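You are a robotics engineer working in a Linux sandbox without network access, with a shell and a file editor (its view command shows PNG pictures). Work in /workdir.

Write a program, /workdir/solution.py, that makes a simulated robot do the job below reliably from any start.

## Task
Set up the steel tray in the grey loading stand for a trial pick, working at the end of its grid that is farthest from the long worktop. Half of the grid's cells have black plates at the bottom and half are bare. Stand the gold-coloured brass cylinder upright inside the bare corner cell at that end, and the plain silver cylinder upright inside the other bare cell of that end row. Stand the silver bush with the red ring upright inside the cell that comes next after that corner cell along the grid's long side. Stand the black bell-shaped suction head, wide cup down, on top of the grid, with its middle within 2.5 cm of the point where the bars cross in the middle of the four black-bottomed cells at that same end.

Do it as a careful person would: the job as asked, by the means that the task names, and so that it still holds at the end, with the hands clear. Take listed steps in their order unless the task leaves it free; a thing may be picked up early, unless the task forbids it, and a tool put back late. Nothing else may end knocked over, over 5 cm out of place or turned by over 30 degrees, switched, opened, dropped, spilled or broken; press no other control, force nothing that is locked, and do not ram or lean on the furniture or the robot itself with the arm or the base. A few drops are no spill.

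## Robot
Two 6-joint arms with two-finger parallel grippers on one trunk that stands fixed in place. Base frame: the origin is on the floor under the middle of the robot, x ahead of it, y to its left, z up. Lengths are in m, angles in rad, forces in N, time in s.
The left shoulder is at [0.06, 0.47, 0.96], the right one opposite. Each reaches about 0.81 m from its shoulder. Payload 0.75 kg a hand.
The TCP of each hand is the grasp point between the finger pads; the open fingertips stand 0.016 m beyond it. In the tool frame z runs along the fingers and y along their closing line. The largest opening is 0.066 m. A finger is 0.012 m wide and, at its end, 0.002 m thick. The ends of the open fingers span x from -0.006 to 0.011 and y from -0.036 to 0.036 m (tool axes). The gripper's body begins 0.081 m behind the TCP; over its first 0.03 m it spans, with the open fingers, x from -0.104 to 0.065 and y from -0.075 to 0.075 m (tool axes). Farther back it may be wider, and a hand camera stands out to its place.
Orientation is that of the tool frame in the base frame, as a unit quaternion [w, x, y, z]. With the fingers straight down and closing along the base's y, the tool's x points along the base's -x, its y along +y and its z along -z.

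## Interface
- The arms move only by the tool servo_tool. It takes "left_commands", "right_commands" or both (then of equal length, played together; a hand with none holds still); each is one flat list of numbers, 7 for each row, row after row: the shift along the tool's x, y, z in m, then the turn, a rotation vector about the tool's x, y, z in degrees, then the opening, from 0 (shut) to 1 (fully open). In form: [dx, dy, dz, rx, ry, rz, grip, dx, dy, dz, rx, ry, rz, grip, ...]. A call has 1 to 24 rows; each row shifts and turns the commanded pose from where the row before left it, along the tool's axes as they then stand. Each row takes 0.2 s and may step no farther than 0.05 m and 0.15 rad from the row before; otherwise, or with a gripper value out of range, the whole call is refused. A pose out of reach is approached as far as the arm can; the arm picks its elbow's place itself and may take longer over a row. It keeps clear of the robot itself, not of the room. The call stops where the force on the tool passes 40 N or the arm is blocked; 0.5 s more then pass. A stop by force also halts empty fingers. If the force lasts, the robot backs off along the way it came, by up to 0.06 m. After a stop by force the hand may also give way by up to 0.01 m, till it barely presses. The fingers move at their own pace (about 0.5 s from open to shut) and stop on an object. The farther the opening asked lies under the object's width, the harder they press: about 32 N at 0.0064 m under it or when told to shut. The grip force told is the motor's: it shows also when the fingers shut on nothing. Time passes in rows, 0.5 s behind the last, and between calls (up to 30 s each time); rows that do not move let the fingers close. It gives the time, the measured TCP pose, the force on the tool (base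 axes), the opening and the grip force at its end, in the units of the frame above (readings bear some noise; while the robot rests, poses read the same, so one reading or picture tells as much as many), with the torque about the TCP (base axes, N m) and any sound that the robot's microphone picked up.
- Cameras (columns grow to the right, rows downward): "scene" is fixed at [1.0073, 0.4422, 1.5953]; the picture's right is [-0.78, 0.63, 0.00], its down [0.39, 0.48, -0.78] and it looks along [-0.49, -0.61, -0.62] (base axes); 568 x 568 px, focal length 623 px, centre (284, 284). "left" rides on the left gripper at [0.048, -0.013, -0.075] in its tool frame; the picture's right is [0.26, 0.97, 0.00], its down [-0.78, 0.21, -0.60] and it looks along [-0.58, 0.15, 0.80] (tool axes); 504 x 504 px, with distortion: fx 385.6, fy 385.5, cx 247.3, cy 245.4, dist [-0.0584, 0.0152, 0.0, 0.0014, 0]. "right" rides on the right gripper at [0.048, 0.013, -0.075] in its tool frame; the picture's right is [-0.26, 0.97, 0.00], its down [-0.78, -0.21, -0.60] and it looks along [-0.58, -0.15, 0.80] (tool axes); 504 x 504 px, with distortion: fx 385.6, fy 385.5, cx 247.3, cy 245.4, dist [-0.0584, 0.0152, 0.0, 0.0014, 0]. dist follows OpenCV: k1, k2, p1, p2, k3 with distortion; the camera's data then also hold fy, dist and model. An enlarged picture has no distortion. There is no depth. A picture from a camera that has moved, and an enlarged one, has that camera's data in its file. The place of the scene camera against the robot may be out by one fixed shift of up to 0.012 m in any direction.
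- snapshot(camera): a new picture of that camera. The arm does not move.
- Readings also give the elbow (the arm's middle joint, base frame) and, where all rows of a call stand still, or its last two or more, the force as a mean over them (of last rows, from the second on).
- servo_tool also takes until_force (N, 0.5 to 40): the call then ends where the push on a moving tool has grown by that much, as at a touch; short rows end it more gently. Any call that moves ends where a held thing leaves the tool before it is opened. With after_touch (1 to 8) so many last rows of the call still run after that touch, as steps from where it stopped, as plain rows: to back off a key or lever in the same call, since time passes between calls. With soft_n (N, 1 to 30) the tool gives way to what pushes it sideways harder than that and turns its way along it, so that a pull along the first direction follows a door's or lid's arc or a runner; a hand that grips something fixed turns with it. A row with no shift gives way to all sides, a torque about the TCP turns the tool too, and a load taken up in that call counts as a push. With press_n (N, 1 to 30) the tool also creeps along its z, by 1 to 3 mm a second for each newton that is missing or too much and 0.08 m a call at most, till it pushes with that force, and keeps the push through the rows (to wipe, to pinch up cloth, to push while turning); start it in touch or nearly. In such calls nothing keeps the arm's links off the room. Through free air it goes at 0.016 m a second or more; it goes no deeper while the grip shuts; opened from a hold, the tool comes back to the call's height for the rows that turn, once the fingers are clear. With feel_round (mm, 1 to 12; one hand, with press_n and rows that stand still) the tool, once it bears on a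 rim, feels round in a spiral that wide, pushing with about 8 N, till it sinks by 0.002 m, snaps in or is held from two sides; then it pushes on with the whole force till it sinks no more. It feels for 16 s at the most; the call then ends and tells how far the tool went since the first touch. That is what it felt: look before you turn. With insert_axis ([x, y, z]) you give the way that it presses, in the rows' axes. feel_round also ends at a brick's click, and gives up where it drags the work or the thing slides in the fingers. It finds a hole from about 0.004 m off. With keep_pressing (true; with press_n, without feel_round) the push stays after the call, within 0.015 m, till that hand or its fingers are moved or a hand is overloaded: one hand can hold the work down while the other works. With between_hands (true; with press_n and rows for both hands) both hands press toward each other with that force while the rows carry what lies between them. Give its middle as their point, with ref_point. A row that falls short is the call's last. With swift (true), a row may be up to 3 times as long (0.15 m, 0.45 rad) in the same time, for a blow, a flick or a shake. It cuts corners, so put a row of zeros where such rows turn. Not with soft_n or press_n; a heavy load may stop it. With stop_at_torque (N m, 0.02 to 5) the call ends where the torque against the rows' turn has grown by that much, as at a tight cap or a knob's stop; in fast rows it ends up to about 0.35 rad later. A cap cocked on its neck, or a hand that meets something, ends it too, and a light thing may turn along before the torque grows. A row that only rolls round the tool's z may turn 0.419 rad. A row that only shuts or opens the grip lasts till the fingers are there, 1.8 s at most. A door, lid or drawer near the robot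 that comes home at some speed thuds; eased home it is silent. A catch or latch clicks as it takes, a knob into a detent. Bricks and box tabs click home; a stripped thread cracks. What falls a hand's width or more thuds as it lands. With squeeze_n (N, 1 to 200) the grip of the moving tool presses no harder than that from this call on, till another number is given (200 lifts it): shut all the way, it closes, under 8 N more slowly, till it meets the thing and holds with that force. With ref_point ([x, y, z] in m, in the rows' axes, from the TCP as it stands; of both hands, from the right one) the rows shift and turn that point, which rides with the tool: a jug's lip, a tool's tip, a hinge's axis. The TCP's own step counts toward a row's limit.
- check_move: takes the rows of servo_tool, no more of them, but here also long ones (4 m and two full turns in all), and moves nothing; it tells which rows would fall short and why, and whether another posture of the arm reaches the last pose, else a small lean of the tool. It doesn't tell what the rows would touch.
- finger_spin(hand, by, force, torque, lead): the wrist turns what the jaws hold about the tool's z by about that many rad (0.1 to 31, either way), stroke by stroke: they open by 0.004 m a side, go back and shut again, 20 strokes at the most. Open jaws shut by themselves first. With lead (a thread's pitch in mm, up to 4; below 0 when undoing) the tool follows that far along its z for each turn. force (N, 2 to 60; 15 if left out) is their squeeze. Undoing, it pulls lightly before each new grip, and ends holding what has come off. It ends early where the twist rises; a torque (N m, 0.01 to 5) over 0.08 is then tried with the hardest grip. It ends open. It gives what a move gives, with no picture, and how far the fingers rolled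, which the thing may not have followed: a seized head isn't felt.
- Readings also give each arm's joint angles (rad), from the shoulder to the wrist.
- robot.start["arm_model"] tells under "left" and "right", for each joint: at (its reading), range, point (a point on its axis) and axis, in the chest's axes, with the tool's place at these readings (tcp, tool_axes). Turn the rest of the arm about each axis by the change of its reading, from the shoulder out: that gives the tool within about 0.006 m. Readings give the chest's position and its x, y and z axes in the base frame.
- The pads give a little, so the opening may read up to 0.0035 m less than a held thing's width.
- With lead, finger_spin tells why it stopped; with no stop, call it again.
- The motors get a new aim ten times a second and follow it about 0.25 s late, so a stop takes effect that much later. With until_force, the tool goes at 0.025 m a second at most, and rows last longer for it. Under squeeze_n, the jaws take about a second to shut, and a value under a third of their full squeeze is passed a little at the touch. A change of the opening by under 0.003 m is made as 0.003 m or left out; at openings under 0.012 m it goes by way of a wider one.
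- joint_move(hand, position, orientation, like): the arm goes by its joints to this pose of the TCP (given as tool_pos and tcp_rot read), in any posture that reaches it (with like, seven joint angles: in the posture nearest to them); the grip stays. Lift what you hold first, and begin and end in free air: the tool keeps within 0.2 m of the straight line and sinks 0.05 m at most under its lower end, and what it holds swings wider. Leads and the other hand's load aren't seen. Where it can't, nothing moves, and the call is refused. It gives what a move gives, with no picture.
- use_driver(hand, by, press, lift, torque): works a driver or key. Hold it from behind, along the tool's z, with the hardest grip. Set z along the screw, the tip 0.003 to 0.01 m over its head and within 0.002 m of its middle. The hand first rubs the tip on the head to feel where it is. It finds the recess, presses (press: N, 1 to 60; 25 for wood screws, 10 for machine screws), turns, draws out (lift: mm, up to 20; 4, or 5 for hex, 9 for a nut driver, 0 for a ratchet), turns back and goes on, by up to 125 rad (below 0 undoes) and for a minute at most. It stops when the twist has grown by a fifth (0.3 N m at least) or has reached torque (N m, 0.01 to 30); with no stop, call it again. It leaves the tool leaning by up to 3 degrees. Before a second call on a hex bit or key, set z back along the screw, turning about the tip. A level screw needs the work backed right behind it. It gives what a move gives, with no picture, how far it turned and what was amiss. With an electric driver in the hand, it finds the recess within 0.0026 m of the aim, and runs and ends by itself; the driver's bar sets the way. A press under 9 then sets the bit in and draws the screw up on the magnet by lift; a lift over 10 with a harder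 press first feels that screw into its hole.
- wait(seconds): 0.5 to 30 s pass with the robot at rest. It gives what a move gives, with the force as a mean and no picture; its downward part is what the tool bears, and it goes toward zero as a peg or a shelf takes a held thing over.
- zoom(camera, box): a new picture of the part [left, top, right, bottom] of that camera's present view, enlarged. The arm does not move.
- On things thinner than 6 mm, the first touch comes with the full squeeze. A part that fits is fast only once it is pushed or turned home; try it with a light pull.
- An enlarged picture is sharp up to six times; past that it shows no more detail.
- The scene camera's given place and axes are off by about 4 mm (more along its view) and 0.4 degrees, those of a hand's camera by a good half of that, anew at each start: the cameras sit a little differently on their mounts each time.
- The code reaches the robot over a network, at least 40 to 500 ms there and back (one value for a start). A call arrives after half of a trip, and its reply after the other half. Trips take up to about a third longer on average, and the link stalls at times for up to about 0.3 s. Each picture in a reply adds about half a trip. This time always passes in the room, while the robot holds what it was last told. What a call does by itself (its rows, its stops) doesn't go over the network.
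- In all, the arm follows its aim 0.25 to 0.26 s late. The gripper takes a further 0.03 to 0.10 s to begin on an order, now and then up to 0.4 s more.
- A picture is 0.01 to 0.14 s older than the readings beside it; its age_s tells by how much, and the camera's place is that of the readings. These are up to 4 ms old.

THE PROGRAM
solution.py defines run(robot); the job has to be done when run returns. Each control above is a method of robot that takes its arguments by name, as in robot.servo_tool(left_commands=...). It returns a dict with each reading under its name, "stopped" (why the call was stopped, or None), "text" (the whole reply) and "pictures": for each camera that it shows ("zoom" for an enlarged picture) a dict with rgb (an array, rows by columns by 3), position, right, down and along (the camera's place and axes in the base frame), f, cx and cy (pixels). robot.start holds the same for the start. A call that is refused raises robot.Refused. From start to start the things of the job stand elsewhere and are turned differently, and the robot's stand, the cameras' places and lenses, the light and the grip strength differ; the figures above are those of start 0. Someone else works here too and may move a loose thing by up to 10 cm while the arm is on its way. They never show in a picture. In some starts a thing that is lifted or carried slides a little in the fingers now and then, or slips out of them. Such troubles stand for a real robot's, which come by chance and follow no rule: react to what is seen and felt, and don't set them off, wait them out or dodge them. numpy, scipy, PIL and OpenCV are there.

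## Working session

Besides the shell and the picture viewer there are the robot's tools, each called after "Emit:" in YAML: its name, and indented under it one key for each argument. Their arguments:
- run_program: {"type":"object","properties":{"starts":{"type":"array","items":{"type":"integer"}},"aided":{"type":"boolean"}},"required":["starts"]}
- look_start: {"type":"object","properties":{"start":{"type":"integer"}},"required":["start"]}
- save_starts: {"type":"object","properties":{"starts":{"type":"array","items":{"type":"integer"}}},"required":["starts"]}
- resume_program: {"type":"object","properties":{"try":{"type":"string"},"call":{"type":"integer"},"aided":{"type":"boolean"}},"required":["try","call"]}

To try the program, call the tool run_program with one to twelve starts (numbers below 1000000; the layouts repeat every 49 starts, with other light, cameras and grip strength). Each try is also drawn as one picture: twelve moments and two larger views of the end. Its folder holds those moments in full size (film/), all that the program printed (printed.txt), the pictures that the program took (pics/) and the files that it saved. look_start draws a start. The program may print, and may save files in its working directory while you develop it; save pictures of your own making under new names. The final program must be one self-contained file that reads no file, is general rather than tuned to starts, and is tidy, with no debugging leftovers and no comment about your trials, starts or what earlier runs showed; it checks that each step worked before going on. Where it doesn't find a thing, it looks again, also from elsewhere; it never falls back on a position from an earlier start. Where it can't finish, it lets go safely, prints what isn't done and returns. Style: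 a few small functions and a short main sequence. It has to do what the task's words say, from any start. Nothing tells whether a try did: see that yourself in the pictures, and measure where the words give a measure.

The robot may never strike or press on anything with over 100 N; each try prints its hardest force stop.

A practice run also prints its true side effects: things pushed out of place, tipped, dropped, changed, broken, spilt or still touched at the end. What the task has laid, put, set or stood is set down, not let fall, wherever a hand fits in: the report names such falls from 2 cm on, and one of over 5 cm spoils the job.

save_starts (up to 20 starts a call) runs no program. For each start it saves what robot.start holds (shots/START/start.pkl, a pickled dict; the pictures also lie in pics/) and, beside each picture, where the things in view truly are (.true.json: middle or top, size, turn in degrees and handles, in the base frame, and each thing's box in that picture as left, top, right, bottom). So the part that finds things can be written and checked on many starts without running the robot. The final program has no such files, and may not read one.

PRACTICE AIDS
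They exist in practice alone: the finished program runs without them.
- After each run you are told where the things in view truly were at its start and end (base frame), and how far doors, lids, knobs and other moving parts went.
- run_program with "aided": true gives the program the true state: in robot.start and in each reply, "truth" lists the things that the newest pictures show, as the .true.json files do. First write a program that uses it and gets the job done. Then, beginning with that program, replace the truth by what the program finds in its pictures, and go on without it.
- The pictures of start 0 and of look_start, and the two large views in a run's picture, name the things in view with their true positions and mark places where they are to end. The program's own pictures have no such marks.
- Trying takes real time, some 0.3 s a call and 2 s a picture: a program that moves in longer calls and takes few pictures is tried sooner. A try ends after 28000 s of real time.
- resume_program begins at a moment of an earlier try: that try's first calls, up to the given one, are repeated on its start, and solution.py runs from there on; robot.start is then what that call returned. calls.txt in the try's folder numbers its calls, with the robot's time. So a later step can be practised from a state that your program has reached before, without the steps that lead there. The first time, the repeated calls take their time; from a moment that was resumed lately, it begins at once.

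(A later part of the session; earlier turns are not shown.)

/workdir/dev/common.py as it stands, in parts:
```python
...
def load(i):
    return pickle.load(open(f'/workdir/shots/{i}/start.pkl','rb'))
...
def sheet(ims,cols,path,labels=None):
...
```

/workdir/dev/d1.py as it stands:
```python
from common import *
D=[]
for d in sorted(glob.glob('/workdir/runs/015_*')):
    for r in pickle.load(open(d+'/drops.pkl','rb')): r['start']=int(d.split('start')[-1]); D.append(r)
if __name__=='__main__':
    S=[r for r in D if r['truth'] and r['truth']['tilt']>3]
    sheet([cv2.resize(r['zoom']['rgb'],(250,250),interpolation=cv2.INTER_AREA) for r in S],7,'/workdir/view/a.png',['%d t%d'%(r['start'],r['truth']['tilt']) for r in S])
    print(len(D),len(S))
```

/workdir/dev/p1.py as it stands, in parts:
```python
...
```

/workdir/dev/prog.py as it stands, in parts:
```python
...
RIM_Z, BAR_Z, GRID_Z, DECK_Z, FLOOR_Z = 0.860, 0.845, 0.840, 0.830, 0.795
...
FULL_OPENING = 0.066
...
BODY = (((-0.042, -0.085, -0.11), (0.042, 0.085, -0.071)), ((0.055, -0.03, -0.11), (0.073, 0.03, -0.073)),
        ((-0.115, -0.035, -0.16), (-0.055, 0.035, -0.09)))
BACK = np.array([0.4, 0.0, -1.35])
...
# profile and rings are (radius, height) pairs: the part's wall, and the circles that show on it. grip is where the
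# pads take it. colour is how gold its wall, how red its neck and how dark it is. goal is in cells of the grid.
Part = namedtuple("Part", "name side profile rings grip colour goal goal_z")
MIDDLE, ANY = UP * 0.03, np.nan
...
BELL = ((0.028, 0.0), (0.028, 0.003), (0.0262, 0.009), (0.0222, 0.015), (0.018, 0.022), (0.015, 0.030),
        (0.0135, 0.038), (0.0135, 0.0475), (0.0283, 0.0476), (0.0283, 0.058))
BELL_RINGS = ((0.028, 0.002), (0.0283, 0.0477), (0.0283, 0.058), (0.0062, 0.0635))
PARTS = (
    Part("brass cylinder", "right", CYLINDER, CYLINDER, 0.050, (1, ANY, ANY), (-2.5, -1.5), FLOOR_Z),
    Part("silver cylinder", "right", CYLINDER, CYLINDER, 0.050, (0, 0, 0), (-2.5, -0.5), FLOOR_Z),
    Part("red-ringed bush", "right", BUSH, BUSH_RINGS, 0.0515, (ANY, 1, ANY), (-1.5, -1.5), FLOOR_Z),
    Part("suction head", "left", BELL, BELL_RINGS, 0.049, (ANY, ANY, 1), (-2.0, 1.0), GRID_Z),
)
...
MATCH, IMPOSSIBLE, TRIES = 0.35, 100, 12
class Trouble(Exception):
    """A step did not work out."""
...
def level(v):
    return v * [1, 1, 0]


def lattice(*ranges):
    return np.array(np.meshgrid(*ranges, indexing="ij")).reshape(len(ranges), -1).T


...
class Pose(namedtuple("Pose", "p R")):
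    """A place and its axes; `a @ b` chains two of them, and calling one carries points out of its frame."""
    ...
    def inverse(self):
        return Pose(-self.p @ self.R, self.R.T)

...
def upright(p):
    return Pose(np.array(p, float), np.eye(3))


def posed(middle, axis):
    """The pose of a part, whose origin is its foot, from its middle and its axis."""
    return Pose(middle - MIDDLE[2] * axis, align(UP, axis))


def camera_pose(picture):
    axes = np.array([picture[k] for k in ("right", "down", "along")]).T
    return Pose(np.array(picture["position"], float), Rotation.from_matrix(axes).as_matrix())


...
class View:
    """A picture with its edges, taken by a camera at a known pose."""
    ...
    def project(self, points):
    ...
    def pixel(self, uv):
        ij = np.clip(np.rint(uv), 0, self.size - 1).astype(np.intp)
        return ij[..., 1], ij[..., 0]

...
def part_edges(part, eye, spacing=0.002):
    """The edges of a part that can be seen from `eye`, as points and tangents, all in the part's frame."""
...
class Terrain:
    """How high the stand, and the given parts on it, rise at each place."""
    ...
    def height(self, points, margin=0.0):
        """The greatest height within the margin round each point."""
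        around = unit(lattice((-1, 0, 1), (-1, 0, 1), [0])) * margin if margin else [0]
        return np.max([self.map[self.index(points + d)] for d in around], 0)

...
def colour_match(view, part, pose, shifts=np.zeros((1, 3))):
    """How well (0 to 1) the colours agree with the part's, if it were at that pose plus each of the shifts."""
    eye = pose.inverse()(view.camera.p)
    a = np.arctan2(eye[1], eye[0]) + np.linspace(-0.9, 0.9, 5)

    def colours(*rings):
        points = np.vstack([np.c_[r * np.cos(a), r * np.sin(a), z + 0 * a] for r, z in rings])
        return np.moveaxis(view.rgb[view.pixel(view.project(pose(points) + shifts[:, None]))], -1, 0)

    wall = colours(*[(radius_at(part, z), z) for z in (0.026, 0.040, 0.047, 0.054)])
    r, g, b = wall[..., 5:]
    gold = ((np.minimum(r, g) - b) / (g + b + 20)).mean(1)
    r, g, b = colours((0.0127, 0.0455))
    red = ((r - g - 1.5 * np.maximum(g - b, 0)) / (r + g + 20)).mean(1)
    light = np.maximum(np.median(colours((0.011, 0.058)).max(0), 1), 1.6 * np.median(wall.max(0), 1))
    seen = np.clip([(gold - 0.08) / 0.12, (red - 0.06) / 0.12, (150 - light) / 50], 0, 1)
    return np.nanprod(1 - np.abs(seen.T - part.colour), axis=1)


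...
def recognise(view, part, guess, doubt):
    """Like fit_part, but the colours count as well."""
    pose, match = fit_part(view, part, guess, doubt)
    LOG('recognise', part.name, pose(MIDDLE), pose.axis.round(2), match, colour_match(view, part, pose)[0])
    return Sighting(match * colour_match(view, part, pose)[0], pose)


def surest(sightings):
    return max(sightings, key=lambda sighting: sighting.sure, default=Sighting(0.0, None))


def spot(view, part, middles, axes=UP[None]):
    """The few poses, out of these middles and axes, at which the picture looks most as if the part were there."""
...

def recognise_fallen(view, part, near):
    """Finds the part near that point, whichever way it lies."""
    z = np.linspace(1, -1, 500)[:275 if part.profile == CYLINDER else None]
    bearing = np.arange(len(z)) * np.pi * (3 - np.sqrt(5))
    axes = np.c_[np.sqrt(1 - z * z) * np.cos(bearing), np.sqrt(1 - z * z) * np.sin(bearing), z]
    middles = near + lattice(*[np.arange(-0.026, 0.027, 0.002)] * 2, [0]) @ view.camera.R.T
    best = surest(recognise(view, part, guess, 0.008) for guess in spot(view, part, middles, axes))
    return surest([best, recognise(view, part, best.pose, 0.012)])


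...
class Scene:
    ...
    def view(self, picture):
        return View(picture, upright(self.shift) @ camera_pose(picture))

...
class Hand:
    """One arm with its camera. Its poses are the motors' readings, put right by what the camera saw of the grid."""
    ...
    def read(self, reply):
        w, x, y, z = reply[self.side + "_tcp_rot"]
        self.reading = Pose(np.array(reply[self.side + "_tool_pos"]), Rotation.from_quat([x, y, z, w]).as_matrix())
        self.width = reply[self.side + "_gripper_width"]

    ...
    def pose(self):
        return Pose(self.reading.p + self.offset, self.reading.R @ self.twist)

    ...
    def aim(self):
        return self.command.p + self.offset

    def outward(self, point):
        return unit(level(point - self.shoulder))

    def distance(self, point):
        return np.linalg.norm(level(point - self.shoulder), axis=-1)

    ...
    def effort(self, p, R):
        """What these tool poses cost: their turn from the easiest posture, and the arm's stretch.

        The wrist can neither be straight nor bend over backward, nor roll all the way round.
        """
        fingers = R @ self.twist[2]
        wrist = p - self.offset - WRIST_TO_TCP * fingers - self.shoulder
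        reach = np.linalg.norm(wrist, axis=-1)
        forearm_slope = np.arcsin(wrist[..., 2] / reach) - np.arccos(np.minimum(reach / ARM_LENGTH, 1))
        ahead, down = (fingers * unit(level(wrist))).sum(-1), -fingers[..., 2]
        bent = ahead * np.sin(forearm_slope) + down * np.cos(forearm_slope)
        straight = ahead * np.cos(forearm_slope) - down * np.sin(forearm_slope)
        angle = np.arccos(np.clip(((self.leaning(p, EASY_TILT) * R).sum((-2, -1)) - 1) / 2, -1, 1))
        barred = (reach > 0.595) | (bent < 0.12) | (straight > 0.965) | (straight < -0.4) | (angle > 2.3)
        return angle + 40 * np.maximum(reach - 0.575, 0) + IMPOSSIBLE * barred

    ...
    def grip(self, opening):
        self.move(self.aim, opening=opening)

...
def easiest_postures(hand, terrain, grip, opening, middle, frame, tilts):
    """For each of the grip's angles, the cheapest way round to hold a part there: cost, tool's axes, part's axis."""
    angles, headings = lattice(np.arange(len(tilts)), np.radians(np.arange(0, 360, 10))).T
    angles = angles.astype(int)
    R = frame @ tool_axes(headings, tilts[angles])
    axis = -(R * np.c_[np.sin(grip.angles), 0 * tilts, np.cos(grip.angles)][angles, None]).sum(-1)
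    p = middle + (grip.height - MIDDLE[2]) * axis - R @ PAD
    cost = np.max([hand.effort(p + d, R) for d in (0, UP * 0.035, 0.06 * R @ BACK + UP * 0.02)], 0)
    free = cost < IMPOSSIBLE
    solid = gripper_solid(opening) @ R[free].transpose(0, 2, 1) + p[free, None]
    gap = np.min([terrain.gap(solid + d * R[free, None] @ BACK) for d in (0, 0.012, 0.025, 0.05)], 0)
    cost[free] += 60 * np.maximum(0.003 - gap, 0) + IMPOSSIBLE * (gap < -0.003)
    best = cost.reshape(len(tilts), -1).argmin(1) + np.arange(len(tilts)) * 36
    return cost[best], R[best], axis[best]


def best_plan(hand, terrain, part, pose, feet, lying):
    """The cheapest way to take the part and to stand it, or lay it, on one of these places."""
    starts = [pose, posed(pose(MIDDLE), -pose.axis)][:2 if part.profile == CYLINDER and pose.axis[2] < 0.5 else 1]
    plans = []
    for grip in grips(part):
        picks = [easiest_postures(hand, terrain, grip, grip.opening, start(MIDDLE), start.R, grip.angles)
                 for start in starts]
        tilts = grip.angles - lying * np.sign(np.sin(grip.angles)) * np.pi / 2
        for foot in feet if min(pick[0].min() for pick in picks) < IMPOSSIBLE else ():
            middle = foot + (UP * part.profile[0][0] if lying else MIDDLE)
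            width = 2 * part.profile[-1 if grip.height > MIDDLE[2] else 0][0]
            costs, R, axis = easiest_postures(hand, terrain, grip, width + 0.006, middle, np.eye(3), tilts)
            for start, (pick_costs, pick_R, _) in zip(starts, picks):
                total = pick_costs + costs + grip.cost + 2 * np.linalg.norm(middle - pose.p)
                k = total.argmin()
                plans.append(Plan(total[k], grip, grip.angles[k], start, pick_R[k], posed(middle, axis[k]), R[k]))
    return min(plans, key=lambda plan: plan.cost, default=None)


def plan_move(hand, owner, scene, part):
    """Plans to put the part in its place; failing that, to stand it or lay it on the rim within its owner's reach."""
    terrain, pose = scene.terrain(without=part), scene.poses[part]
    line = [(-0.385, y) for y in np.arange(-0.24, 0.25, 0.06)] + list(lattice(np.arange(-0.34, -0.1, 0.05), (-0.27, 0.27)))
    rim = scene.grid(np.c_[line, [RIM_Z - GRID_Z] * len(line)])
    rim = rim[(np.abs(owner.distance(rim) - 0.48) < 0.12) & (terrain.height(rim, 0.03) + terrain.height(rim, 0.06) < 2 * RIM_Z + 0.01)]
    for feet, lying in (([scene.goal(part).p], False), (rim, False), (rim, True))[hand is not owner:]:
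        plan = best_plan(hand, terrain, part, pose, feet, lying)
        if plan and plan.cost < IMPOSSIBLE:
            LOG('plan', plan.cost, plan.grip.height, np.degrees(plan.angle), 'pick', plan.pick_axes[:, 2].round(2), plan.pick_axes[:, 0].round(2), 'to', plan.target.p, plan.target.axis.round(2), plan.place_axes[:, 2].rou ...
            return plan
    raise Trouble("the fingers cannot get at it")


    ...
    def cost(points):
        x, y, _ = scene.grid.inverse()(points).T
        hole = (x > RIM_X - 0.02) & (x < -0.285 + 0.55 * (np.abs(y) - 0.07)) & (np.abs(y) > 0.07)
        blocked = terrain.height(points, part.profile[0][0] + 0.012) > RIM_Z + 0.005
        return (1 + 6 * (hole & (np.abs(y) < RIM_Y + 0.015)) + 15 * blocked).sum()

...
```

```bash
    survey(hand, scene)
    if pose.axis[2] < 0.99 or pose.p[2] < RIM_Z - 0.005:
        examine(hand, scene, part)
    plan = plan_move(hand, owner, scene, part)
    held = pick(hand, part, plan)
    scene.refresh()
    for other in [other for other in scene.poses if other is not part and not scene.in_place(other)]:
        scene.find(other, [scene.where_it_was, scene.on_the_rim])
    carry(hand, scene, part, held, plan)
    set_down(hand, scene, part, held, plan.target)
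    scene.poses[part] = plan.target
    hand.park()
    return scene.in_place(part)


def back_off(hand):
    """Sets down whatever the hand still holds, and parks it."""
    for _ in range(3):
        try:
            if hand.opening == 0:
                hand.grip(0)
                if hand.width > 0.015:
                    hand.touch_down(35)
                hand.grip(hand.width + 0.009 if hand.width > 0.015 else FULL_OPENING)
            return hand.park()
        except (Trouble, hand.robot.Refused):
            continue


def run(robot):
    hands = {side: Hand(robot, side) for side in ("left", "right")}
    for hand in hands.values():
        back_off(hand)
    scene, set_in_place, tries = Scene(robot), set(), Counter()
    while True:
        part = None
        try:
            find_parts(hands, scene, [part for part in PARTS if tries[part] < TRIES or part in scene.poses])
            set_in_place = {part for part in set_in_place if scene.in_place(part)}
            part = next((part for part in PARTS if part not in set_in_place and tries[part] < TRIES), None)
            if not part:
                break
            tries[part] += 1 if part in scene.poses else TRIES // 2
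            if part in scene.poses and move_part(hands, scene, part):
                set_in_place.add(part)
        except (Trouble, robot.Refused) as trouble:
            LOG('TROUBLE', part and part.name, str(trouble))
            for hand in hands.values():
                back_off(hand)
    for part in PARTS:
        if part not in set_in_place:
            print("Not done:", part.name)
'''
open('prog.py','w').write(head+view+shapes_head+shapes+terrain+fitting+parts+tray+rest)
E
wc -l prog.py; cat > p1.py <<'E'
from common import *
import prog, time, sys
from prog import *
prog.LOG=lambda *a:None
TN=['brass blank','aluminium blank','red-ringed short bush','suction head']
class R: pass
def setup(i):
    s=load(i); T=truth(i); r=R(); r.start=s
    hands={k:Hand(r,k) for k in('left','right')}
    sc=Scene.__new__(Scene); sc.grid=upright(np.array(T['steel cell grid']['centre'])+[0.0005,0.002,0.023])
    sc.poses={p:upright(np.array(T[n]['centre'])*[1,1,0]+UP*RIM_Z) for p,n in zip(PARTS,TN)}
    return hands,sc
def desc(h,R,p):
    z=R[:,2]; o=h.outward(p); return 't%d y%d'%(np.degrees(np.arccos(-z[2])),np.degrees(np.arctan2(np.cross(o,z)[2],o@z)))
if __name__=='__main__':
  for i in range(int(sys.argv[1]),49,2):
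    hands,sc=setup(i); out='%2d'%i; t0=time.time()
    for p in PARTS:
        h=hands[p.side]
        try:
            pl=plan_move(h,h,sc,p)
            out+=' | %s r%.2f g%d c%.1f %s > %s'%('' if np.linalg.norm(pl.target.p-sc.goal(p).p)<.01 else 'RIM',h.distance(pl.start.p),np.degrees(pl.angle),pl.cost,desc(h,pl.pick_axes,pl.start.p).split()[1],desc(h,pl.place_axes,pl.target.p).split()[1])+('' if pl.grip.cost==0 else ' tight')
        except Trouble as e: out+=' | NONE'
        sc.poses[p]=sc.goal(p)
    print(out,round(time.time()-t0,1))
E
(OMP_NUM_THREADS=1 python p1.py 0 > /tmp/o0 &  OMP_NUM_THREADS=1 python p1.py 1 >/tmp/o1; wait); cat /tmp/o0 /tmp/o1
```

```text
961 prog.py
 0 |  r0.34 g22 c0.6 y-1 > y-4 |  r0.62 g24 c0.7 y-4 > y0 |  r0.39 g22 c0.6 y1 > y0 |  r0.55 g38 c1.0 y-2 > y1 0.9
 2 |  r0.37 g22 c0.5 y0 > y1 |  r0.55 g24 c0.7 y2 > y-2 |  r0.42 g28 c0.8 y-4 > y-4 |  r0.52 g28 c0.6 y3 > y-1 0.9
 4 |  r0.32 g22 c0.6 y1 > y1 |  r0.52 g24 c0.6 y-2 > y-2 |  r0.43 g28 c0.7 y1 > y-4 |  r0.57 g28 c0.6 y0 > y-1 0.8
 6 |  r0.46 g22 c0.5 y-3 > y-1 |  r0.57 g34 c0.9 y0 > y4 |  r0.60 g36 c0.9 y-2 > y1 |  r0.39 g22 c0.6 y2 > y4 0.7
 8 |  r0.39 g24 c0.6 y0 > y4 |  r0.57 g36 c1.0 y0 > y0 |  r0.49 g40 c1.1 y-3 > y-2 |  r0.53 g40 c1.1 y1 > y-3 0.8
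10 |  r0.31 g22 c0.7 y2 > y1 |  r0.62 g24 c0.7 y3 > y-2 |  r0.46 g28 c0.7 y-4 > y-4 |  r0.46 g28 c0.6 y-2 > y-1 0.9
12 |  r0.38 g22 c0.5 y0 > y1 |  r0.63 g26 c0.7 y0 > y-2 |  r0.48 g28 c0.6 y2 > y-4 |  r0.46 g28 c0.7 y3 > y-1 0.9
14 |  r0.31 g22 c0.6 y1 > y1 |  r0.63 g26 c0.7 y2 > y-2 |  r0.55 g28 c0.6 y0 > y-4 |  r0.53 g28 c0.6 y4 > y-1 0.9
16 |  r0.31 g22 c0.7 y1 > y1 |  r0.50 g24 c0.6 y-2 > y-2 |  r0.39 g28 c0.8 y-3 > y-4 |  r0.50 g28 c0.7 y2 > y-1 0.9
18 |  r0.41 g22 c0.6 y3 > y-1 |  r0.56 g34 c0.9 y2 > y4 |  r0.49 g36 c1.0 y3 > y1 |  r0.50 g22 c0.5 y0 > y4 0.9
20 |  r0.36 g22 c0.6 y0 > y1 |  r0.59 g24 c0.6 y0 > y-2 |  r0.48 g28 c0.7 y-2 > y-4 |  r0.47 g28 c0.6 y-2 > y-1 0.9
22 |  r0.36 g22 c0.6 y2 > y1 |  r0.63 g24 c0.6 y-1 > y-2 |  r0.55 g28 c0.6 y-4 > y-4 |  r0.40 g28 c0.7 y1 > y-1 0.8
24 |  r0.36 g22 c0.6 y3 > y-4 |  r0.56 g22 c0.6 y-3 > y0 |  r0.45 g22 c0.5 y-2 > y0 |  r0.49 g38 c1.0 y0 > y1 0.9
26 |  r0.39 g22 c0.5 y-3 > y1 |  r0.50 g24 c0.6 y4 > y-2 |  r0.41 g28 c0.8 y3 > y-4 |  r0.43 g28 c0.7 y1 > y-1 0.9
28 |  r0.41 g22 c0.5 y0 > y1 |  r0.60 g24 c0.6 y0 > y-2 |  r0.47 g28 c0.7 y4 > y-4 |  r0.48 g28 c0.7 y4 > y-1 0.8
30 |  r0.30 g22 c0.7 y0 > y1 |  r0.62 g24 c0.7 y3 > y-2 |  r0.43 g28 c0.7 y0 > y-4 |  r0.54 g28 c0.6 y1 > y-1 0.8
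32 |  r0.35 g22 c0.6 y-2 > y1 |  r0.62 g24 c0.6 y0 > y-2 |  r0.53 g28 c0.6 y-4 > y-4 |  r0.46 g28 c0.7 y3 > y-1 1.0
34 |  r0.36 g22 c0.5 y0 > y1 |  r0.66 g34 c1.1 y-4 > y-2 |  r0.46 g28 c0.6 y0 > y-4 |  r0.47 g28 c0.7 y-4 > y-1 1.1
36 |  r0.35 g24 c0.8 y-2 > y4 |  r0.63 g36 c1.0 y0 > y0 |  r0.51 g40 c1.1 y-1 > y-2 |  r0.46 g40 c1.1 y7 > y-4 0.8
38 |  r0.40 g22 c0.5 y1 > y1 |  r0.63 g26 c0.8 y4 > y-2 |  r0.59 g28 c0.5 y-2 > y-4 |  r0.48 g28 c0.7 y-4 > y-1 0.8
40 |  r0.28 g22 c0.7 y0 > y-4 |  r0.57 g22 c0.6 y-2 > y0 |  r0.37 g22 c0.6 y4 > y0 |  r0.55 g38 c1.0 y-3 > y1 0.9
42 |  r0.34 g22 c0.6 y3 > y-4 |  r0.57 g22 c0.5 y3 > y0 |  r0.45 g22 c0.5 y1 > y0 |  r0.57 g38 c1.0 y-3 > y1 1.0
44 |  r0.38 g22 c0.5 y0 > y1 |  r0.64 g28 c0.8 y3 > y-2 |  r0.48 g28 c0.7 y-1 > y-4 |  r0.55 g28 c0.6 y4 > y-1 0.9
46 |  r0.36 g22 c0.6 y1 > y1 |  r0.64 g28 c0.8 y2 > y-2 |  r0.38 g28 c0.8 y0 > y-4 |  r0.44 g28 c0.7 y0 > y-1 1.2
48 |  r0.39 g22 c0.5 y2 > y1 |  r0.63 g26 c0.7 y1 > y-2 |  r0.48 g28 c0.7 y-1 > y-4 |  r0.46 g28 c0.7 y-3 > y-1 1.0
 1 |  r0.33 g22 c0.6 y-2 > y-4 |  r0.66 g34 c1.0 y4 > y0 |  r0.46 g22 c0.5 y2 > y0 |  r0.54 g38 c0.9 y-1 > y1 1.2
 3 |  r0.43 g24 c0.6 y0 > y4 |  r0.55 g36 c1.0 y0 > y0 |  r0.50 g40 c1.1 y2 > y-2 |  r0.51 g40 c1.1 y4 > y-3 0.8
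 5 |  r0.44 g22 c0.5 y3 > y-1 |  r0.66 g34 c1.0 y-2 > y4 |  r0.51 g36 c0.9 y-1 > y1 |  r0.52 g22 c0.6 y-4 > y-4 0.7
 7 |  r0.42 g24 c0.6 y-2 > y4 |  r0.63 g36 c0.9 y0 > y0 |  r0.52 g40 c1.0 y-4 > y-2 |  r0.56 g40 c1.0 y1 > y-4 0.7
 9 |  r0.41 g24 c0.7 y4 > y4 |  r0.63 g36 c1.1 y4 > y0 |  r0.49 g40 c1.1 y2 > y-2 |  r0.54 g40 c1.0 y2 > y-4 0.7
11 |  r0.42 g22 c0.5 y2 > y1 |  r0.48 g24 c0.6 y-1 > y-2 |  r0.41 g28 c0.8 y1 > y-4 |  r0.45 g28 c0.7 y4 > y-1 1.0
13 |  r0.35 g22 c0.6 y-4 > y1 |  r0.61 g24 c0.7 y2 > y-2 |  r0.48 g28 c0.7 y-3 > y-4 |  r0.41 g28 c0.7 y-1 > y-1 0.9
15 |  r0.33 g22 c0.6 y1 > y-4 |  r0.63 g24 c0.7 y-1 > y0 |  r0.37 g22 c0.6 y0 > y0 |  r0.53 g38 c1.0 y-1 > y1 0.8
17 |  r0.40 g24 c0.6 y0 > y4 |  r0.55 g36 c0.9 y-4 > y0 |  r0.49 g40 c1.1 y-3 > y-2 |  r0.51 g40 c1.1 y1 > y-4 0.8
19 |  r0.43 g22 c0.4 y0 > y1 |  r0.68 g38 c1.2 y3 > y-2 |  r0.48 g28 c0.7 y-2 > y-4 |  r0.47 g28 c0.7 y3 > y-1 1.0
21 |  r0.40 g22 c0.5 y3 > y1 |  r0.65 g29 c0.9 y2 > y-2 |  r0.47 g28 c0.7 y-3 > y-4 |  r0.50 g28 c0.7 y2 > y-1 1.0
23 |  r0.35 g22 c0.6 y2 > y1 |  r0.49 g24 c0.7 y-4 > y-2 |  r0.42 g28 c0.8 y4 > y-4 |  r0.45 g28 c0.6 y-1 > y-1 1.0
25 |  r0.41 g22 c0.5 y3 > y1 |  r0.63 g24 c0.6 y-1 > y-2 |  r0.40 g28 c0.8 y0 > y-4 |  r0.51 g28 c0.6 y3 > y-1 0.8
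27 |  r0.39 g22 c0.6 y-4 > y1 |  r0.52 g24 c0.6 y-3 > y-2 |  r0.47 g28 c0.6 y2 > y-4 |  r0.45 g28 c0.7 y3 > y-1 0.9
29 |  r0.39 g22 c0.5 y0 > y1 |  r0.62 g24 c0.6 y0 > y-2 |  r0.47 g28 c0.7 y-1 > y-4 |  r0.55 g28 c0.6 y3 > y-1 0.8
31 |  r0.34 g22 c0.6 y0 > y-4 |  r0.64 g28 c0.8 y-3 > y0 |  r0.48 g22 c0.4 y-1 > y0 |  r0.53 g38 c1.0 y0 > y1 0.8
33 |  r0.42 g22 c0.6 y-4 > y-1 |  r0.54 g34 c0.9 y0 > y4 |  r0.40 g36 c1.1 y2 > y1 |  r0.53 g22 c0.6 y-3 > y-4 0.8
35 |  r0.43 g22 c0.6 y2 > y-1 |  r0.65 g34 c1.0 y-1 > y4 |  r0.41 g36 c1.1 y3 > y1 |  r0.38 g22 c0.7 y-3 > y-4 0.8
37 |  r0.36 g22 c0.6 y-1 > y-4 |  r0.53 g22 c0.6 y-4 > y0 |  r0.33 g22 c0.6 y0 > y0 |  r0.56 g38 c0.9 y-1 > y1 0.9
39 |  r0.34 g22 c0.6 y0 > y1 |  r0.50 g24 c0.6 y0 > y-2 |  r0.44 g28 c0.7 y2 > y-4 |  r0.47 g28 c0.7 y3 > y-1 1.0
41 |  r0.35 g22 c0.6 y-1 > y1 |  r0.65 g32 c1.0 y4 > y-2 |  r0.52 g28 c0.7 y0 > y-4 |  r0.44 g28 c0.7 y0 > y-1 0.8
43 |  r0.34 g22 c0.6 y3 > y1 |  r0.60 g24 c0.6 y-1 > y-2 |  r0.44 g28 c0.7 y1 > y-4 |  r0.51 g28 c0.6 y4 > y-1 0.8
45 |  r0.36 g22 c0.6 y-3 > y1 |  r0.68 g38 c1.2 y2 > y-2 |  r0.47 g28 c0.7 y-4 > y-4 |  r0.53 g28 c0.6 y2 > y-1 0.8
47 |  r0.40 g22 c0.5 y-4 > y1 |  r0.63 g24 c0.6 y0 > y-2 |  r0.50 g28 c0.7 y-4 > y-4 |  r0.50 g28 c0.7 y3 > y-1 0.8
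```

```bash
cd /workdir/dev; grep -c . prog.py; grep -n "^def \|^class " prog.py | awk -F: '{print $2}' | sort | uniq -d; cat > p2.py <<'E'
from p1 import *
from d1 import D
import os
def fallen():
    if os.path.exists('/tmp/fallen%s.pkl'%sys.argv[1]): return pickle.load(open('/tmp/fallen%s.pkl'%sys.argv[1],'rb'))
    out=[]; rng=np.random.default_rng(0)
    for r in D[int(sys.argv[1])::2]:
        if not r['truth'] or (r['truth']['tilt']<3 and r['truth']['centre'][2]>0.88): continue
        grid=Pose(*r['grid']); Z=View(r['zoom'],upright(r['shift'])@camera_pose(r['zoom']))
        g=[x for x in r['all'] if x['name']=='steel cell grid'][0]
        c=np.array(r['truth']['centre'])
        m=c+level(grid.p-g['centre'])+Z.camera.R@[*rng.uniform(-.015,.015,2),rng.uniform(-.015,.015)]
        s=recognise_fallen(Z,PARTS[r['part']],m)
        out.append((r['start'],r['part'],r['truth']['tilt'],c,s.sure,s.pose.axis,s.pose(MIDDLE)-level(grid.p-g['centre'])-c))
    pickle.dump(out,open('/tmp/fallen%s.pkl'%sys.argv[1],'wb')); return out
for i,k,tilt,c,sure,axis,e in fallen():
    hands,sc=setup(i); p=PARTS[k]; h=hands[p.side]
    for q in PARTS[:k]: sc.poses[q]=sc.goal(q)
    sc.poses[p]=posed(c,axis); out='%d %d t%d/%d %.2f %s'%(i,k,tilt,np.degrees(np.arccos(axis[2])),sure,(e*1000).round().astype(int)); t0=time.time()
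    for n in range(4):
        try: pl=plan_move(h,h,sc,p)
        except Trouble: out+=' | NONE'; break
        goal=np.linalg.norm(pl.target.p-sc.goal(p).p)<.01
        out+=' | r%.2f g%d h%d c%.1f %s > %s %s'%(h.distance(pl.start.p),np.degrees(pl.angle),pl.grip.height*1000,pl.cost,desc(h,pl.pick_axes,pl.start.p),desc(h,pl.place_axes,pl.target.p),'GOAL' if goal else ('stand' if pl.target.axis[2]>.9 else 'lie')+str((pl.target.p-sc.grid.p)[:2].round(2)))
        sc.poses[p]=pl.target
        if goal: break
    print(out,round(time.time()-t0))
E
rm -f /tmp/fallen*; (OMP_NUM_THREADS=1 python p2.py 0 > /tmp/o0 &  OMP_NUM_THREADS=1 python p2.py 1 >/tmp/o1; wait); cat /tmp/o0 /tmp/o1
```

```text
778
24 0 t0/0 0.80 [ 1 -6  5] | r0.52 g22 h50 c0.3 t21 y-2 > t22 y-4 GOAL 0
24 2 t79/78 0.57 [ 1 -8  8] | r0.54 g44 h51 c3.0 t36 y26 > t44 y9 GOAL 0
25 0 t90/88 0.66 [ 5  5 10] | r0.58 g-46 h55 c4.3 t42 y-45 > t45 y-68 GOAL 0
25 2 t90/89 0.61 [ 8 13 14] | r0.53 g76 h51 c3.0 t16 y-80 > t76 y-61 stand[-0.14 -0.27] | r0.54 g28 h51 c0.6 t28 y-1 > t28 y-4 GOAL 2
26 0 t0/1 0.74 [-2  0  3] | r0.55 g22 h50 c0.3 t20 y-5 > t21 y1 GOAL 0
26 2 t80/76 0.60 [ 3  5 10] | r0.57 g42 h51 c2.9 t35 y44 > t42 y-4 GOAL 0
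29 0 t0/0 0.78 [ 3 10  9] | r0.55 g22 h50 c0.3 t21 y5 > t21 y1 GOAL 0
29 2 t90/89 0.57 [ 4 19 13] | r0.55 g86 h51 c3.3 t10 y-46 > t86 y-84 stand[-0.19 -0.27] | r0.49 g28 h51 c0.7 t28 y-4 > t28 y-4 GOAL 2
30 0 t86/90 0.73 [2 0 6] | r0.56 g58 h55 c4.8 t33 y-39 > t58 y-68 GOAL 0
30 2 t88/86 0.54 [ 5  3 11] | r0.56 g-40 h51 c2.9 t48 y-41 > t39 y-106 stand[-0.24 -0.27] | r0.45 g28 h51 c0.7 t28 y3 > t28 y-4 GOAL 2
35 0 t9/9 0.80 [ 2 -4  7] | r0.58 g22 h50 c0.4 t28 y-13 > t21 y-1 GOAL 0
35 2 t5/5 0.69 [ 3 -7 17] | r0.59 g36 h51 c0.8 t38 y1 > t36 y1 GOAL 0
45 2 t79/79 0.49 [  4 -10   9] | r0.59 g44 h51 c2.9 t35 y53 > t44 y-4 GOAL 0
24 1 t75/74 0.73 [ 1 -5  5] | r0.57 g82 h50 c3.0 t14 y-11 > t82 y-76 stand[-0.14 -0.27] | r0.52 g22 h50 c0.6 t22 y3 > t21 y0 GOAL 2
24 3 t180/4 0.50 [-3  8 -1] | r0.62 g38 h49 c0.8 t34 y16 > t38 y1 GOAL 0
25 1 t77/76 0.86 [5 4 6] | r0.66 g-64 h50 c3.3 t40 y32 > t63 y-94 stand[-0.19 -0.27] | r0.49 g24 h50 c0.6 t24 y-4 > t24 y-2 GOAL 1
25 3 t14/164 0.51 [-1 -1 -1] | r0.57 g114 h8 c2.2 t54 y74 > t24 y1 lie[-0.17  0.28] | r0.51 g110 h8 c0.2 t20 y1 > t20 y1 lie[-0.17  0.28] | r0.51 g110 h8 c0.2 t20 y1 > t20 y1 lie[-0.17  0.28] | r0.51 g110 h8 c0.2 t20 y1 > t20 y1 lie[-0.17  0.28] 10
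26 1 t90/90 0.70 [-2 -1  4] | r0.43 g76 h50 c2.4 t14 y-159 > t76 y-74 stand[-0.19 -0.27] | r0.49 g24 h50 c0.7 t24 y-4 > t24 y-2 GOAL 2
26 3 t77/76 0.55 [2 1 1] | r0.56 g86 h49 c3.1 t13 y39 > t86 y83 stand[-0.19  0.27] | r0.49 g28 h49 c0.7 t27 y3 > t28 y-1 GOAL 2
28 1 t10/9 0.74 [2 0 5] | r0.60 g24 h50 c0.5 t29 y16 > t24 y-2 GOAL 0
28 3 t77/76 0.52 [-1 -3  0] | r0.54 g76 h49 c2.8 t25 y68 > t76 y58 GOAL 0
30 1 t79/79 0.78 [3 1 4] | r0.59 g40 h50 c2.3 t45 y-65 > t40 y-2 GOAL 0
30 3 t12/147 0.52 [-17   3   3] | r0.60 g262 h8 c1.6 t51 y19 > t8 y176 lie[-0.21  0.26] | r0.48 g-52 h49 c3.8 t39 y-15 > t52 y-61 GOAL 1
33 1 t0/0 0.77 [ 1 -4  3] | r0.59 g34 h50 c0.7 t34 y3 > t34 y4 GOAL 0
33 3 t15/15 0.55 [ 0 -3  3] | r0.57 g20 h49 c0.6 t30 y-27 > t20 y-4 GOAL 0
35 1 t58/57 0.82 [ 0 -2  3] | r0.64 g34 h50 c3.3 t25 y47 > t34 y4 GOAL 0
35 3 t16/16 0.50 [ 0 -3  4] | r0.55 g20 h49 c0.6 t31 y-26 > t20 y-4 GOAL 0
44 1 t86/87 0.72 [ 2 -5  4] | r0.66 g266 h8 c3.0 t29 y-31 > t3 y-179 lie[-0.26 -0.26] | r0.37 g74 h50 c2.2 t15 y-179 > t74 y-59 stand[-0.29 -0.27] | r0.40 g24 h50 c0.6 t24 y0 > t24 y-2 GOAL 3
44 3 t15/14 0.57 [ 0 -4  6] | r0.60 g28 h49 c0.6 t37 y-16 > t28 y-1 GOAL 0
45 1 t104/77 0.70 [ -1   3 -10] | NONE 0
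```

```bash
cd /workdir/dev; python - <<'E'
s=open('prog.py').read()
s=s.replace('''        barred = (reach > 0.595) | (bent < 0.12) | (straight > 0.965) | (straight < -0.4) | (angle > 2.3)
        return angle + 40 * np.maximum(reach - 0.575, 0) + IMPOSSIBLE * barred''','''        barred = (reach > 0.595) | (bent < 0.12) | (straight > 0.965) | (straight < -0.4) | (angle > 2.3) | (down < 0.35)
        return angle + 40 * np.maximum(reach - 0.575, 0) + 12 * np.maximum(0.8 - down, 0) ** 2 + IMPOSSIBLE * barred''')
s=s.replace('''    cost[free] += 60 * np.maximum(0.003 - gap, 0) + IMPOSSIBLE * (gap < -0.003)
''','''    cost[free] += 60 * np.maximum(0.003 - gap, 0) + IMPOSSIBLE * (gap < -0.003)
    cost += 3 * np.abs(axis @ hand.outward(middle))
''')
s=s.replace('''((-0.115, -0.035, -0.16), (-0.055, 0.035, -0.09)))''','''((-0.115, -0.035, -0.16), (-0.055, 0.035, -0.09)), ((-0.05, -0.05, -0.24), (0.05, 0.05, -0.15)))''')
s=s.replace('''def best_plan(hand, terrain, part, pose, feet, lying):''','''def best_plan(hand, terrain, part, pose, feet, lying, limit):''')
s=s.replace('''                total = pick_costs + costs + grip.cost''','''                total = pick_costs + costs + IMPOSSIBLE * (costs > limit) + grip.cost''')
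s=s.replace('''    for feet, lying in (([scene.goal(part).p], False), (rim, False), (rim, True))[hand is not owner:]:
        plan = best_plan(hand, terrain, part, pose, feet, lying)''','''    for feet, lying, limit in (([scene.goal(part).p], False, 1.2), (rim, False, 6), (rim, True, 6))[hand is not owner:]:
        plan = best_plan(hand, terrain, part, pose, feet, lying, limit)''')
open('prog.py','w').write(s)
E
cat > d6.py <<'E'
from p1 import *
from d1 import D
L=[]
prog.LOG=lambda *a:L.append(a)
rng=np.random.default_rng(int(sys.argv[1])); ims=[]
for r in D:
    if r['part']!=3 or r['truth']['tilt']<3: continue
    grid=Pose(*r['grid']); Z=View(r['zoom'],upright(r['shift'])@camera_pose(r['zoom']))
    g=[x for x in r['all'] if x['name']=='steel cell grid'][0]
    m=np.array(r['truth']['centre'])+level(grid.p-g['centre'])+Z.camera.R@[*rng.uniform(-.015,.015,2),rng.uniform(-.015,.015)]
    L.clear(); s=recognise_fallen(Z,PARTS[3],m)
    print(r['start'],r['truth']['tilt'],' '.join('t%d:%.2f/%.1f'%(np.degrees(np.arccos(a[3][2])),a[4],a[5]) for a in L))
    im=np.ascontiguousarray((255*(r['zoom']['rgb']/255.)**0.6).astype(np.uint8)); p2=s.pose
    for u in Z.project(p2(part_edges(PARTS[3],p2.inverse()(Z.camera.p))[0])).astype(int): cv2.circle(im,tuple(u.tolist()),1,(255,0,0),-1)
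    ims.append(im[90:490,90:490])
sheet(ims,4,'/workdir/view/a%s.png'%sys.argv[1])
E
(OMP_NUM_THREADS=1 python d6.py 0 > /tmp/o0 &  OMP_NUM_THREADS=1 python d6.py 1 >/tmp/o1; wait); cat /tmp/o0 /tmp/o1
```

```text
24 180 t0:0.48/1.0 t135:0.47/1.0 t180:0.45/0.0 t90:0.39/1.0 t0:0.49/1.0
25 14 t165:0.48/1.0 t14:0.77/0.5 t140:0.57/1.0 t38:0.50/1.0 t140:0.49/1.0
26 77 t92:0.44/1.0 t76:0.54/1.0 t120:0.23/1.0 t93:0.25/1.0 t76:0.54/1.0
28 77 t76:0.55/0.9 t147:0.20/1.0 t34:0.20/1.0 t119:0.23/1.0 t76:0.54/0.9
30 12 t11:0.75/0.4 t168:0.45/1.0 t52:0.31/1.0 t148:0.51/1.0 t148:0.54/1.0
33 15 t16:0.55/1.0 t39:0.25/1.0 t168:0.30/1.0 t83:0.31/0.0 t16:0.55/1.0
35 16 t16:0.50/1.0 t141:0.40/1.0 t37:0.36/1.0 t92:0.24/1.0 t16:0.50/1.0
44 15 t14:0.54/1.0 t44:0.42/1.0 t135:0.25/1.0 t38:0.25/0.9 t14:0.56/1.0
24 180 t0:0.41/1.0 t180:0.47/0.0 t94:0.35/1.0 t46:0.35/1.0 t0:0.45/1.0
25 14 t142:0.46/1.0 t14:0.77/0.5 t165:0.43/1.0 t40:0.43/1.0 t139:0.53/0.2
26 77 t76:0.54/1.0 t114:0.25/1.0 t125:0.23/1.0 t83:0.27/1.0 t76:0.54/1.0
28 77 t76:0.54/1.0 t145:0.29/0.6 t118:0.23/1.0 t108:0.16/0.8 t76:0.54/0.9
30 12 t168:0.49/1.0 t32:0.44/0.5 t148:0.49/1.0 t29:0.37/1.0 t168:0.47/1.0
33 15 t16:0.55/1.0 t37:0.27/1.0 t142:0.32/1.0 t168:0.36/1.0 t16:0.55/1.0
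35 16 t16:0.49/1.0 t145:0.35/1.0 t37:0.31/1.0 t171:0.31/1.0 t16:0.50/1.0
44 15 t14:0.53/1.0 t44:0.43/0.0 t136:0.24/1.0 t160:0.33/1.0 t14:0.55/1.0
```

View /workdir/view/a0.png

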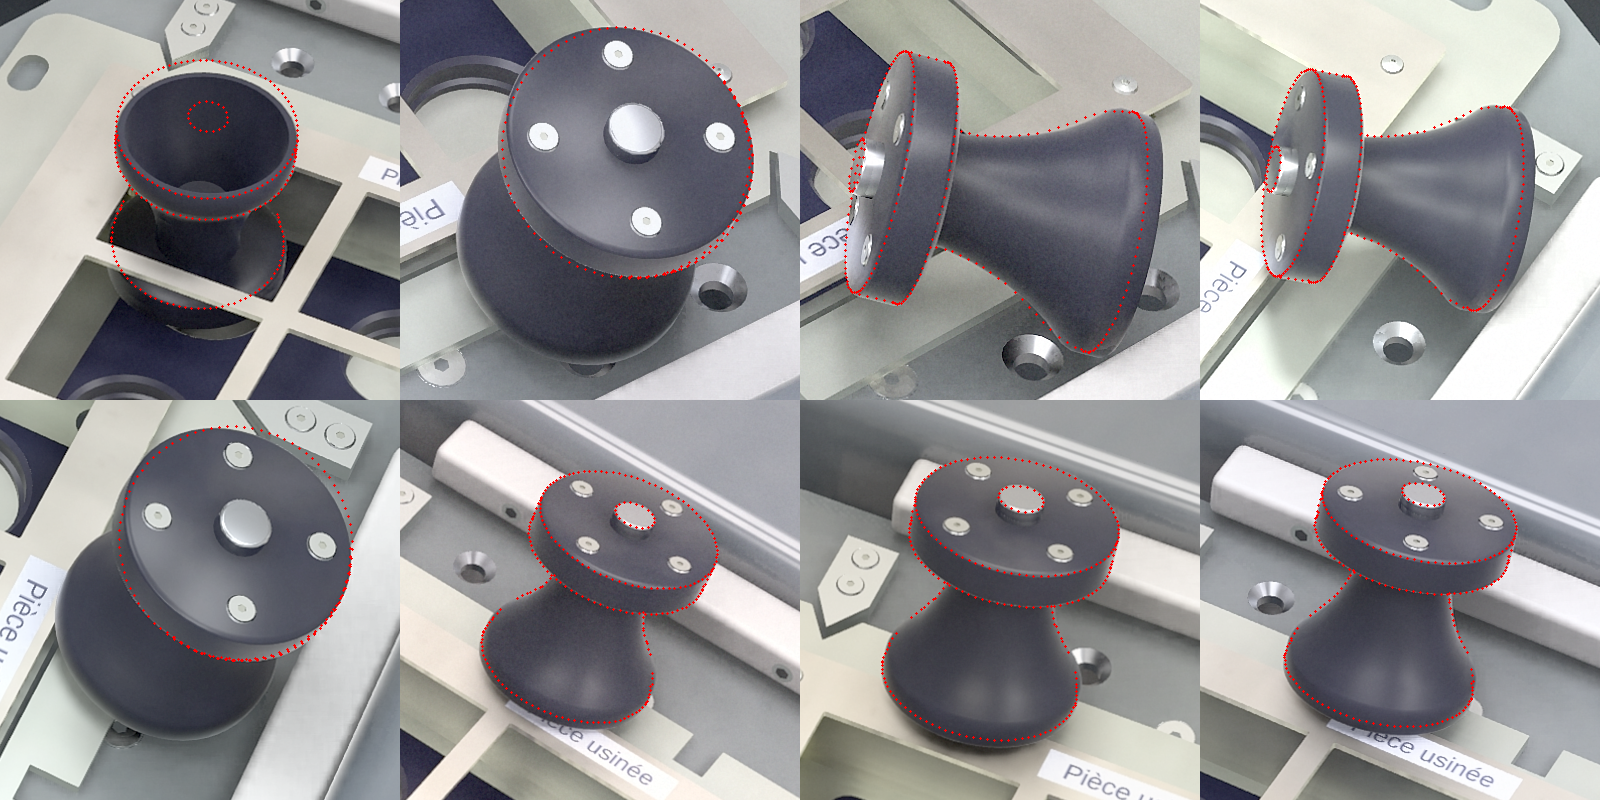

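```bash
cd /workdir/dev; python - <<'E'
s=open('prog.py').read()
s=s.replace('BELL_RINGS = ((0.028, 0.002),','BELL_RINGS = ((0.0245, -0.001), (0.028, 0.002),')
s=s.replace('(1, ANY, ANY), (-2.5','(1, ANY, ANY, ANY), (-2.5').replace('(0, 0, 0), (-2.5','(0, 0, 1, ANY), (-2.5').replace('(ANY, 1, ANY), (-1.5','(ANY, 1, ANY, ANY), (-1.5').replace('(ANY, ANY, 1), (-2.0','(ANY, ANY, ANY, 1), (-2.0')
s=s.replace("colour is how gold its wall, how red its neck and how dark it is. goal is in cells of the grid.","colour tells whether it is gold, red-ringed, light and black. goal is in cells of the grid.")
s=s.replace('''    light = np.maximum(np.median(colours((0.011, 0.058)).max(0), 1), 1.6 * np.median(wall.max(0), 1))
    seen = np.clip([(gold - 0.08) / 0.12, (red - 0.06) / 0.12, (150 - light) / 50], 0, 1)
''','''    light = np.maximum(np.median(colours((0.011, 0.058)).max(0), 1), 1.6 * np.median(wall.max(0), 1))
    darkest = np.percentile(wall.max(0), 25, axis=1)
    seen = np.clip([(gold - 0.08) / 0.12, (red - 0.06) / 0.12, (light - 100) / 50, (95 - darkest) / 30], 0, 1)
''')
s=s.replace('''    best = surest(recognise(view, part, guess, 0.008) for guess in spot(view, part, middles, axes))
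    return surest([best, recognise(view, part, best.pose, 0.012)])
''','''    found = [recognise(view, part, guess, 0.008) for guess in spot(view, part, middles, axes)]
    found += [recognise(view, part, sighting.pose, 0.012) for sighting in found]
    return surest(sighting for sighting in found if part.profile != BELL or shows_its_button(view, sighting.pose))
''')
s=s.replace('''def recognise_fallen(''','''def shows_its_button(view, pose):
    """The suction head's two ends look alike, but for the bright button: is that seen where this pose has it?"""
    eye = pose.inverse()(view.camera.p)
    end = lattice((-0.002, 0.002), (-0.002, 0.002), [0.0635 if eye[2] > 0 else 0])
    return (view.rgb[view.pixel(view.project(pose(end)))].max() > 90) == (eye[2] > 0)


def recognise_fallen(''')
open('prog.py','w').write(s)
E
rm -f /tmp/fallen*; (OMP_NUM_THREADS=1 python p2.py 0 > /tmp/o0 &  OMP_NUM_THREADS=1 python p2.py 1 >/tmp/o1; wait); cat /tmp/o0 /tmp/o1
```

```text
24 0 t0/0 0.80 [ 1 -6  5] | r0.52 g22 h50 c0.3 t21 y-2 > t22 y-4 GOAL 0
24 2 t79/78 0.57 [ 1 -8  8] | r0.54 g44 h51 c5.1 t36 y26 > t44 y9 GOAL 0
25 0 t90/88 0.66 [ 5  5 10] | r0.58 g-48 h50 c5.3 t40 y-45 > t48 y111 stand[-0.38 -0.18] | r0.39 g22 h50 c0.5 t22 y1 > t21 y1 GOAL 3
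25 2 t90/89 0.61 [ 8 13 14] | r0.53 g62 h56 c6.9 t33 y-84 > t62 y48 stand[-0.14 -0.27] | r0.54 g28 h51 c0.6 t27 y-1 > t28 y-4 GOAL 2
26 0 t0/1 0.74 [-2  0  3] | r0.55 g22 h50 c0.4 t20 y-5 > t21 y1 GOAL 0
26 2 t80/76 0.60 [ 3  5 10] | r0.57 g42 h51 c4.7 t35 y44 > t42 y-4 GOAL 0
29 0 t0/0 0.78 [ 3 10  9] | r0.55 g22 h50 c0.3 t21 y5 > t21 y1 GOAL 0
29 2 t90/89 0.57 [ 4 19 13] | r0.55 g66 h56 c7.6 t30 y-80 > t66 y-51 stand[-0.14 -0.27] | r0.54 g28 h51 c0.6 t28 y-1 > t28 y-4 GOAL 2
30 0 t86/87 0.76 [3 0 8] | r0.56 g-52 h50 c5.6 t40 y-51 > t52 y-104 stand[-0.38 -0.12] | r0.43 g22 h50 c0.6 t22 y-4 > t21 y1 GOAL 2
30 2 t88/86 0.54 [ 5  3 11] | r0.56 g-42 h51 c5.7 t46 y-42 > t42 y-106 stand[-0.24 -0.27] | r0.45 g28 h51 c0.7 t28 y3 > t28 y-4 GOAL 2
35 0 t9/9 0.80 [ 2 -4  7] | r0.58 g22 h50 c0.7 t28 y-13 > t21 y-1 GOAL 0
35 2 t5/5 0.69 [ 3 -7 17] | r0.59 g36 h51 c0.9 t38 y1 > t36 y1 GOAL 0
45 2 t79/79 0.49 [  4 -10   9] | r0.59 g42 h51 c4.5 t37 y53 > t42 y-4 GOAL 0
24 1 t75/74 0.73 [ 1 -5  5] | r0.61 g270 h8 c4.7 t17 y19 > t0 y96 lie[-0.13 -0.3 ] | r0.52 g44 h50 c3.3 t45 y-83 > t44 y10 GOAL 3
24 3 t180/174 0.47 [  5 -15  17] | r0.63 g226 h8 c2.9 t40 y0 > t44 y92 lie[-0.21  0.24] | r0.51 g46 h49 c2.8 t44 y-77 > t45 y1 GOAL 1
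25 1 t77/76 0.86 [5 4 6] | r0.66 g-62 h50 c7.0 t42 y32 > t62 y-94 stand[-0.19 -0.27] | r0.49 g24 h50 c0.6 t24 y-4 > t24 y-2 GOAL 2
25 3 t14/14 0.77 [3 4 7] | r0.58 g28 h49 c1.1 t37 y-15 > t28 y-1 GOAL 0
26 1 t90/90 0.70 [-2 -1  4] | r0.49 g-66 h50 c7.3 t25 y-7 > t66 y-84 stand[-0.19 -0.27] | r0.49 g24 h50 c0.7 t24 y-4 > t24 y-2 GOAL 2
26 3 t77/77 0.46 [12 12 15] | r0.56 g94 h49 c5.0 t16 y-6 > t3 y93 lie[-0.31  0.24] | r0.40 g46 h49 c2.9 t44 y-75 > t45 y-1 GOAL 4
28 1 t10/9 0.74 [2 0 5] | r0.60 g24 h50 c0.7 t29 y16 > t24 y-2 GOAL 0
28 3 t77/76 0.52 [-1 -3  0] | r0.54 g94 h49 c5.0 t18 y-4 > t3 y94 lie[-0.31  0.24] | r0.40 g46 h49 c2.9 t44 y-75 > t45 y-1 GOAL 4
30 1 t79/79 0.78 [3 1 4] | r0.59 g40 h50 c2.6 t45 y-65 > t40 y-2 GOAL 0
30 3 t12/11 0.75 [ 3  0 11] | r0.59 g28 h49 c0.9 t35 y-14 > t28 y-1 GOAL 0
33 1 t0/0 0.77 [ 1 -4  3] | r0.59 g34 h50 c0.7 t34 y3 > t34 y4 GOAL 0
33 3 t15/15 0.55 [ 0 -3  3] | r0.57 g20 h49 c0.9 t28 y-21 > t20 y-4 GOAL 0
35 1 t58/57 0.82 [ 0 -2  3] | r0.64 g34 h50 c4.3 t25 y47 > t34 y4 GOAL 0
35 3 t16/16 0.50 [ 0 -3  5] | r0.55 g20 h49 c1.0 t31 y-26 > t20 y-4 GOAL 0
44 1 t86/87 0.72 [ 2 -5  4] | r0.66 g266 h8 c5.4 t29 y-31 > t3 y94 lie[-0.28 -0.3 ] | r0.40 g46 h50 c3.1 t43 y85 > t45 y-12 GOAL 2
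44 3 t15/14 0.57 [ 0 -4  6] | r0.60 g28 h49 c1.0 t37 y-16 > t28 y-1 GOAL 0
45 1 t104/77 0.70 [ -1   3 -10] | NONE 0
```

```bash
cd /workdir; cat > dev/inject.py <<'E'

# ---- development only: drop each part once on its way
_DROPPED=set(); _ARM={}; _RNG=[]
_carry=carry
def carry(hand, scene, part, held, plan):
    if not _RNG: _RNG.append(np.random.default_rng(int(abs(hand.robot.start['left_tool_pos'][0])*1e5)+SEED))
    if part.name not in _DROPPED and part.name[0] in WHICH:
        _DROPPED.add(part.name); _ARM.update(n=int(_RNG[0].choice(LEGS)),t=Terrain(scene.grid,{}))
    try: _carry(hand, scene, part, held, plan)
    finally: _ARM.clear()
_servo=Hand.servo
def servo(self, rows, **how):
    if _ARM and _ARM['t'].height(self.aim[None])[0]<RIM_Z-0.005:
        _ARM['n']-=1
        if _ARM['n']<0:
            k=int(_RNG[0].integers(0,len(rows)))
            rows=[r[:6]+[min(1,(self.width+0.004)/0.066) if i>=k else 0] for i,r in enumerate(rows)]
            _ARM.clear(); _servo(self,rows); self.opening=FULL_OPENING
            raise Trouble('injected drop')
    return _servo(self,rows,**how)
Hand.servo=servo
E
cat > dev/build.sh <<'E'
cd /workdir
if [ -n "$1" ]; then (cat dev/prog.py; echo "WHICH='$1'; SEED=${2:-0}; LEGS=${3:-[0,0,0,1,1,2]}"; cat dev/inject.py dev/wrap.py) > solution.py
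else cat dev/prog.py dev/wrap.py > solution.py; fi
E
sh dev/build.sh bsr; python -c "import ast;ast.parse(open('/workdir/solution.py').read())"
```

```text
(no output)
```

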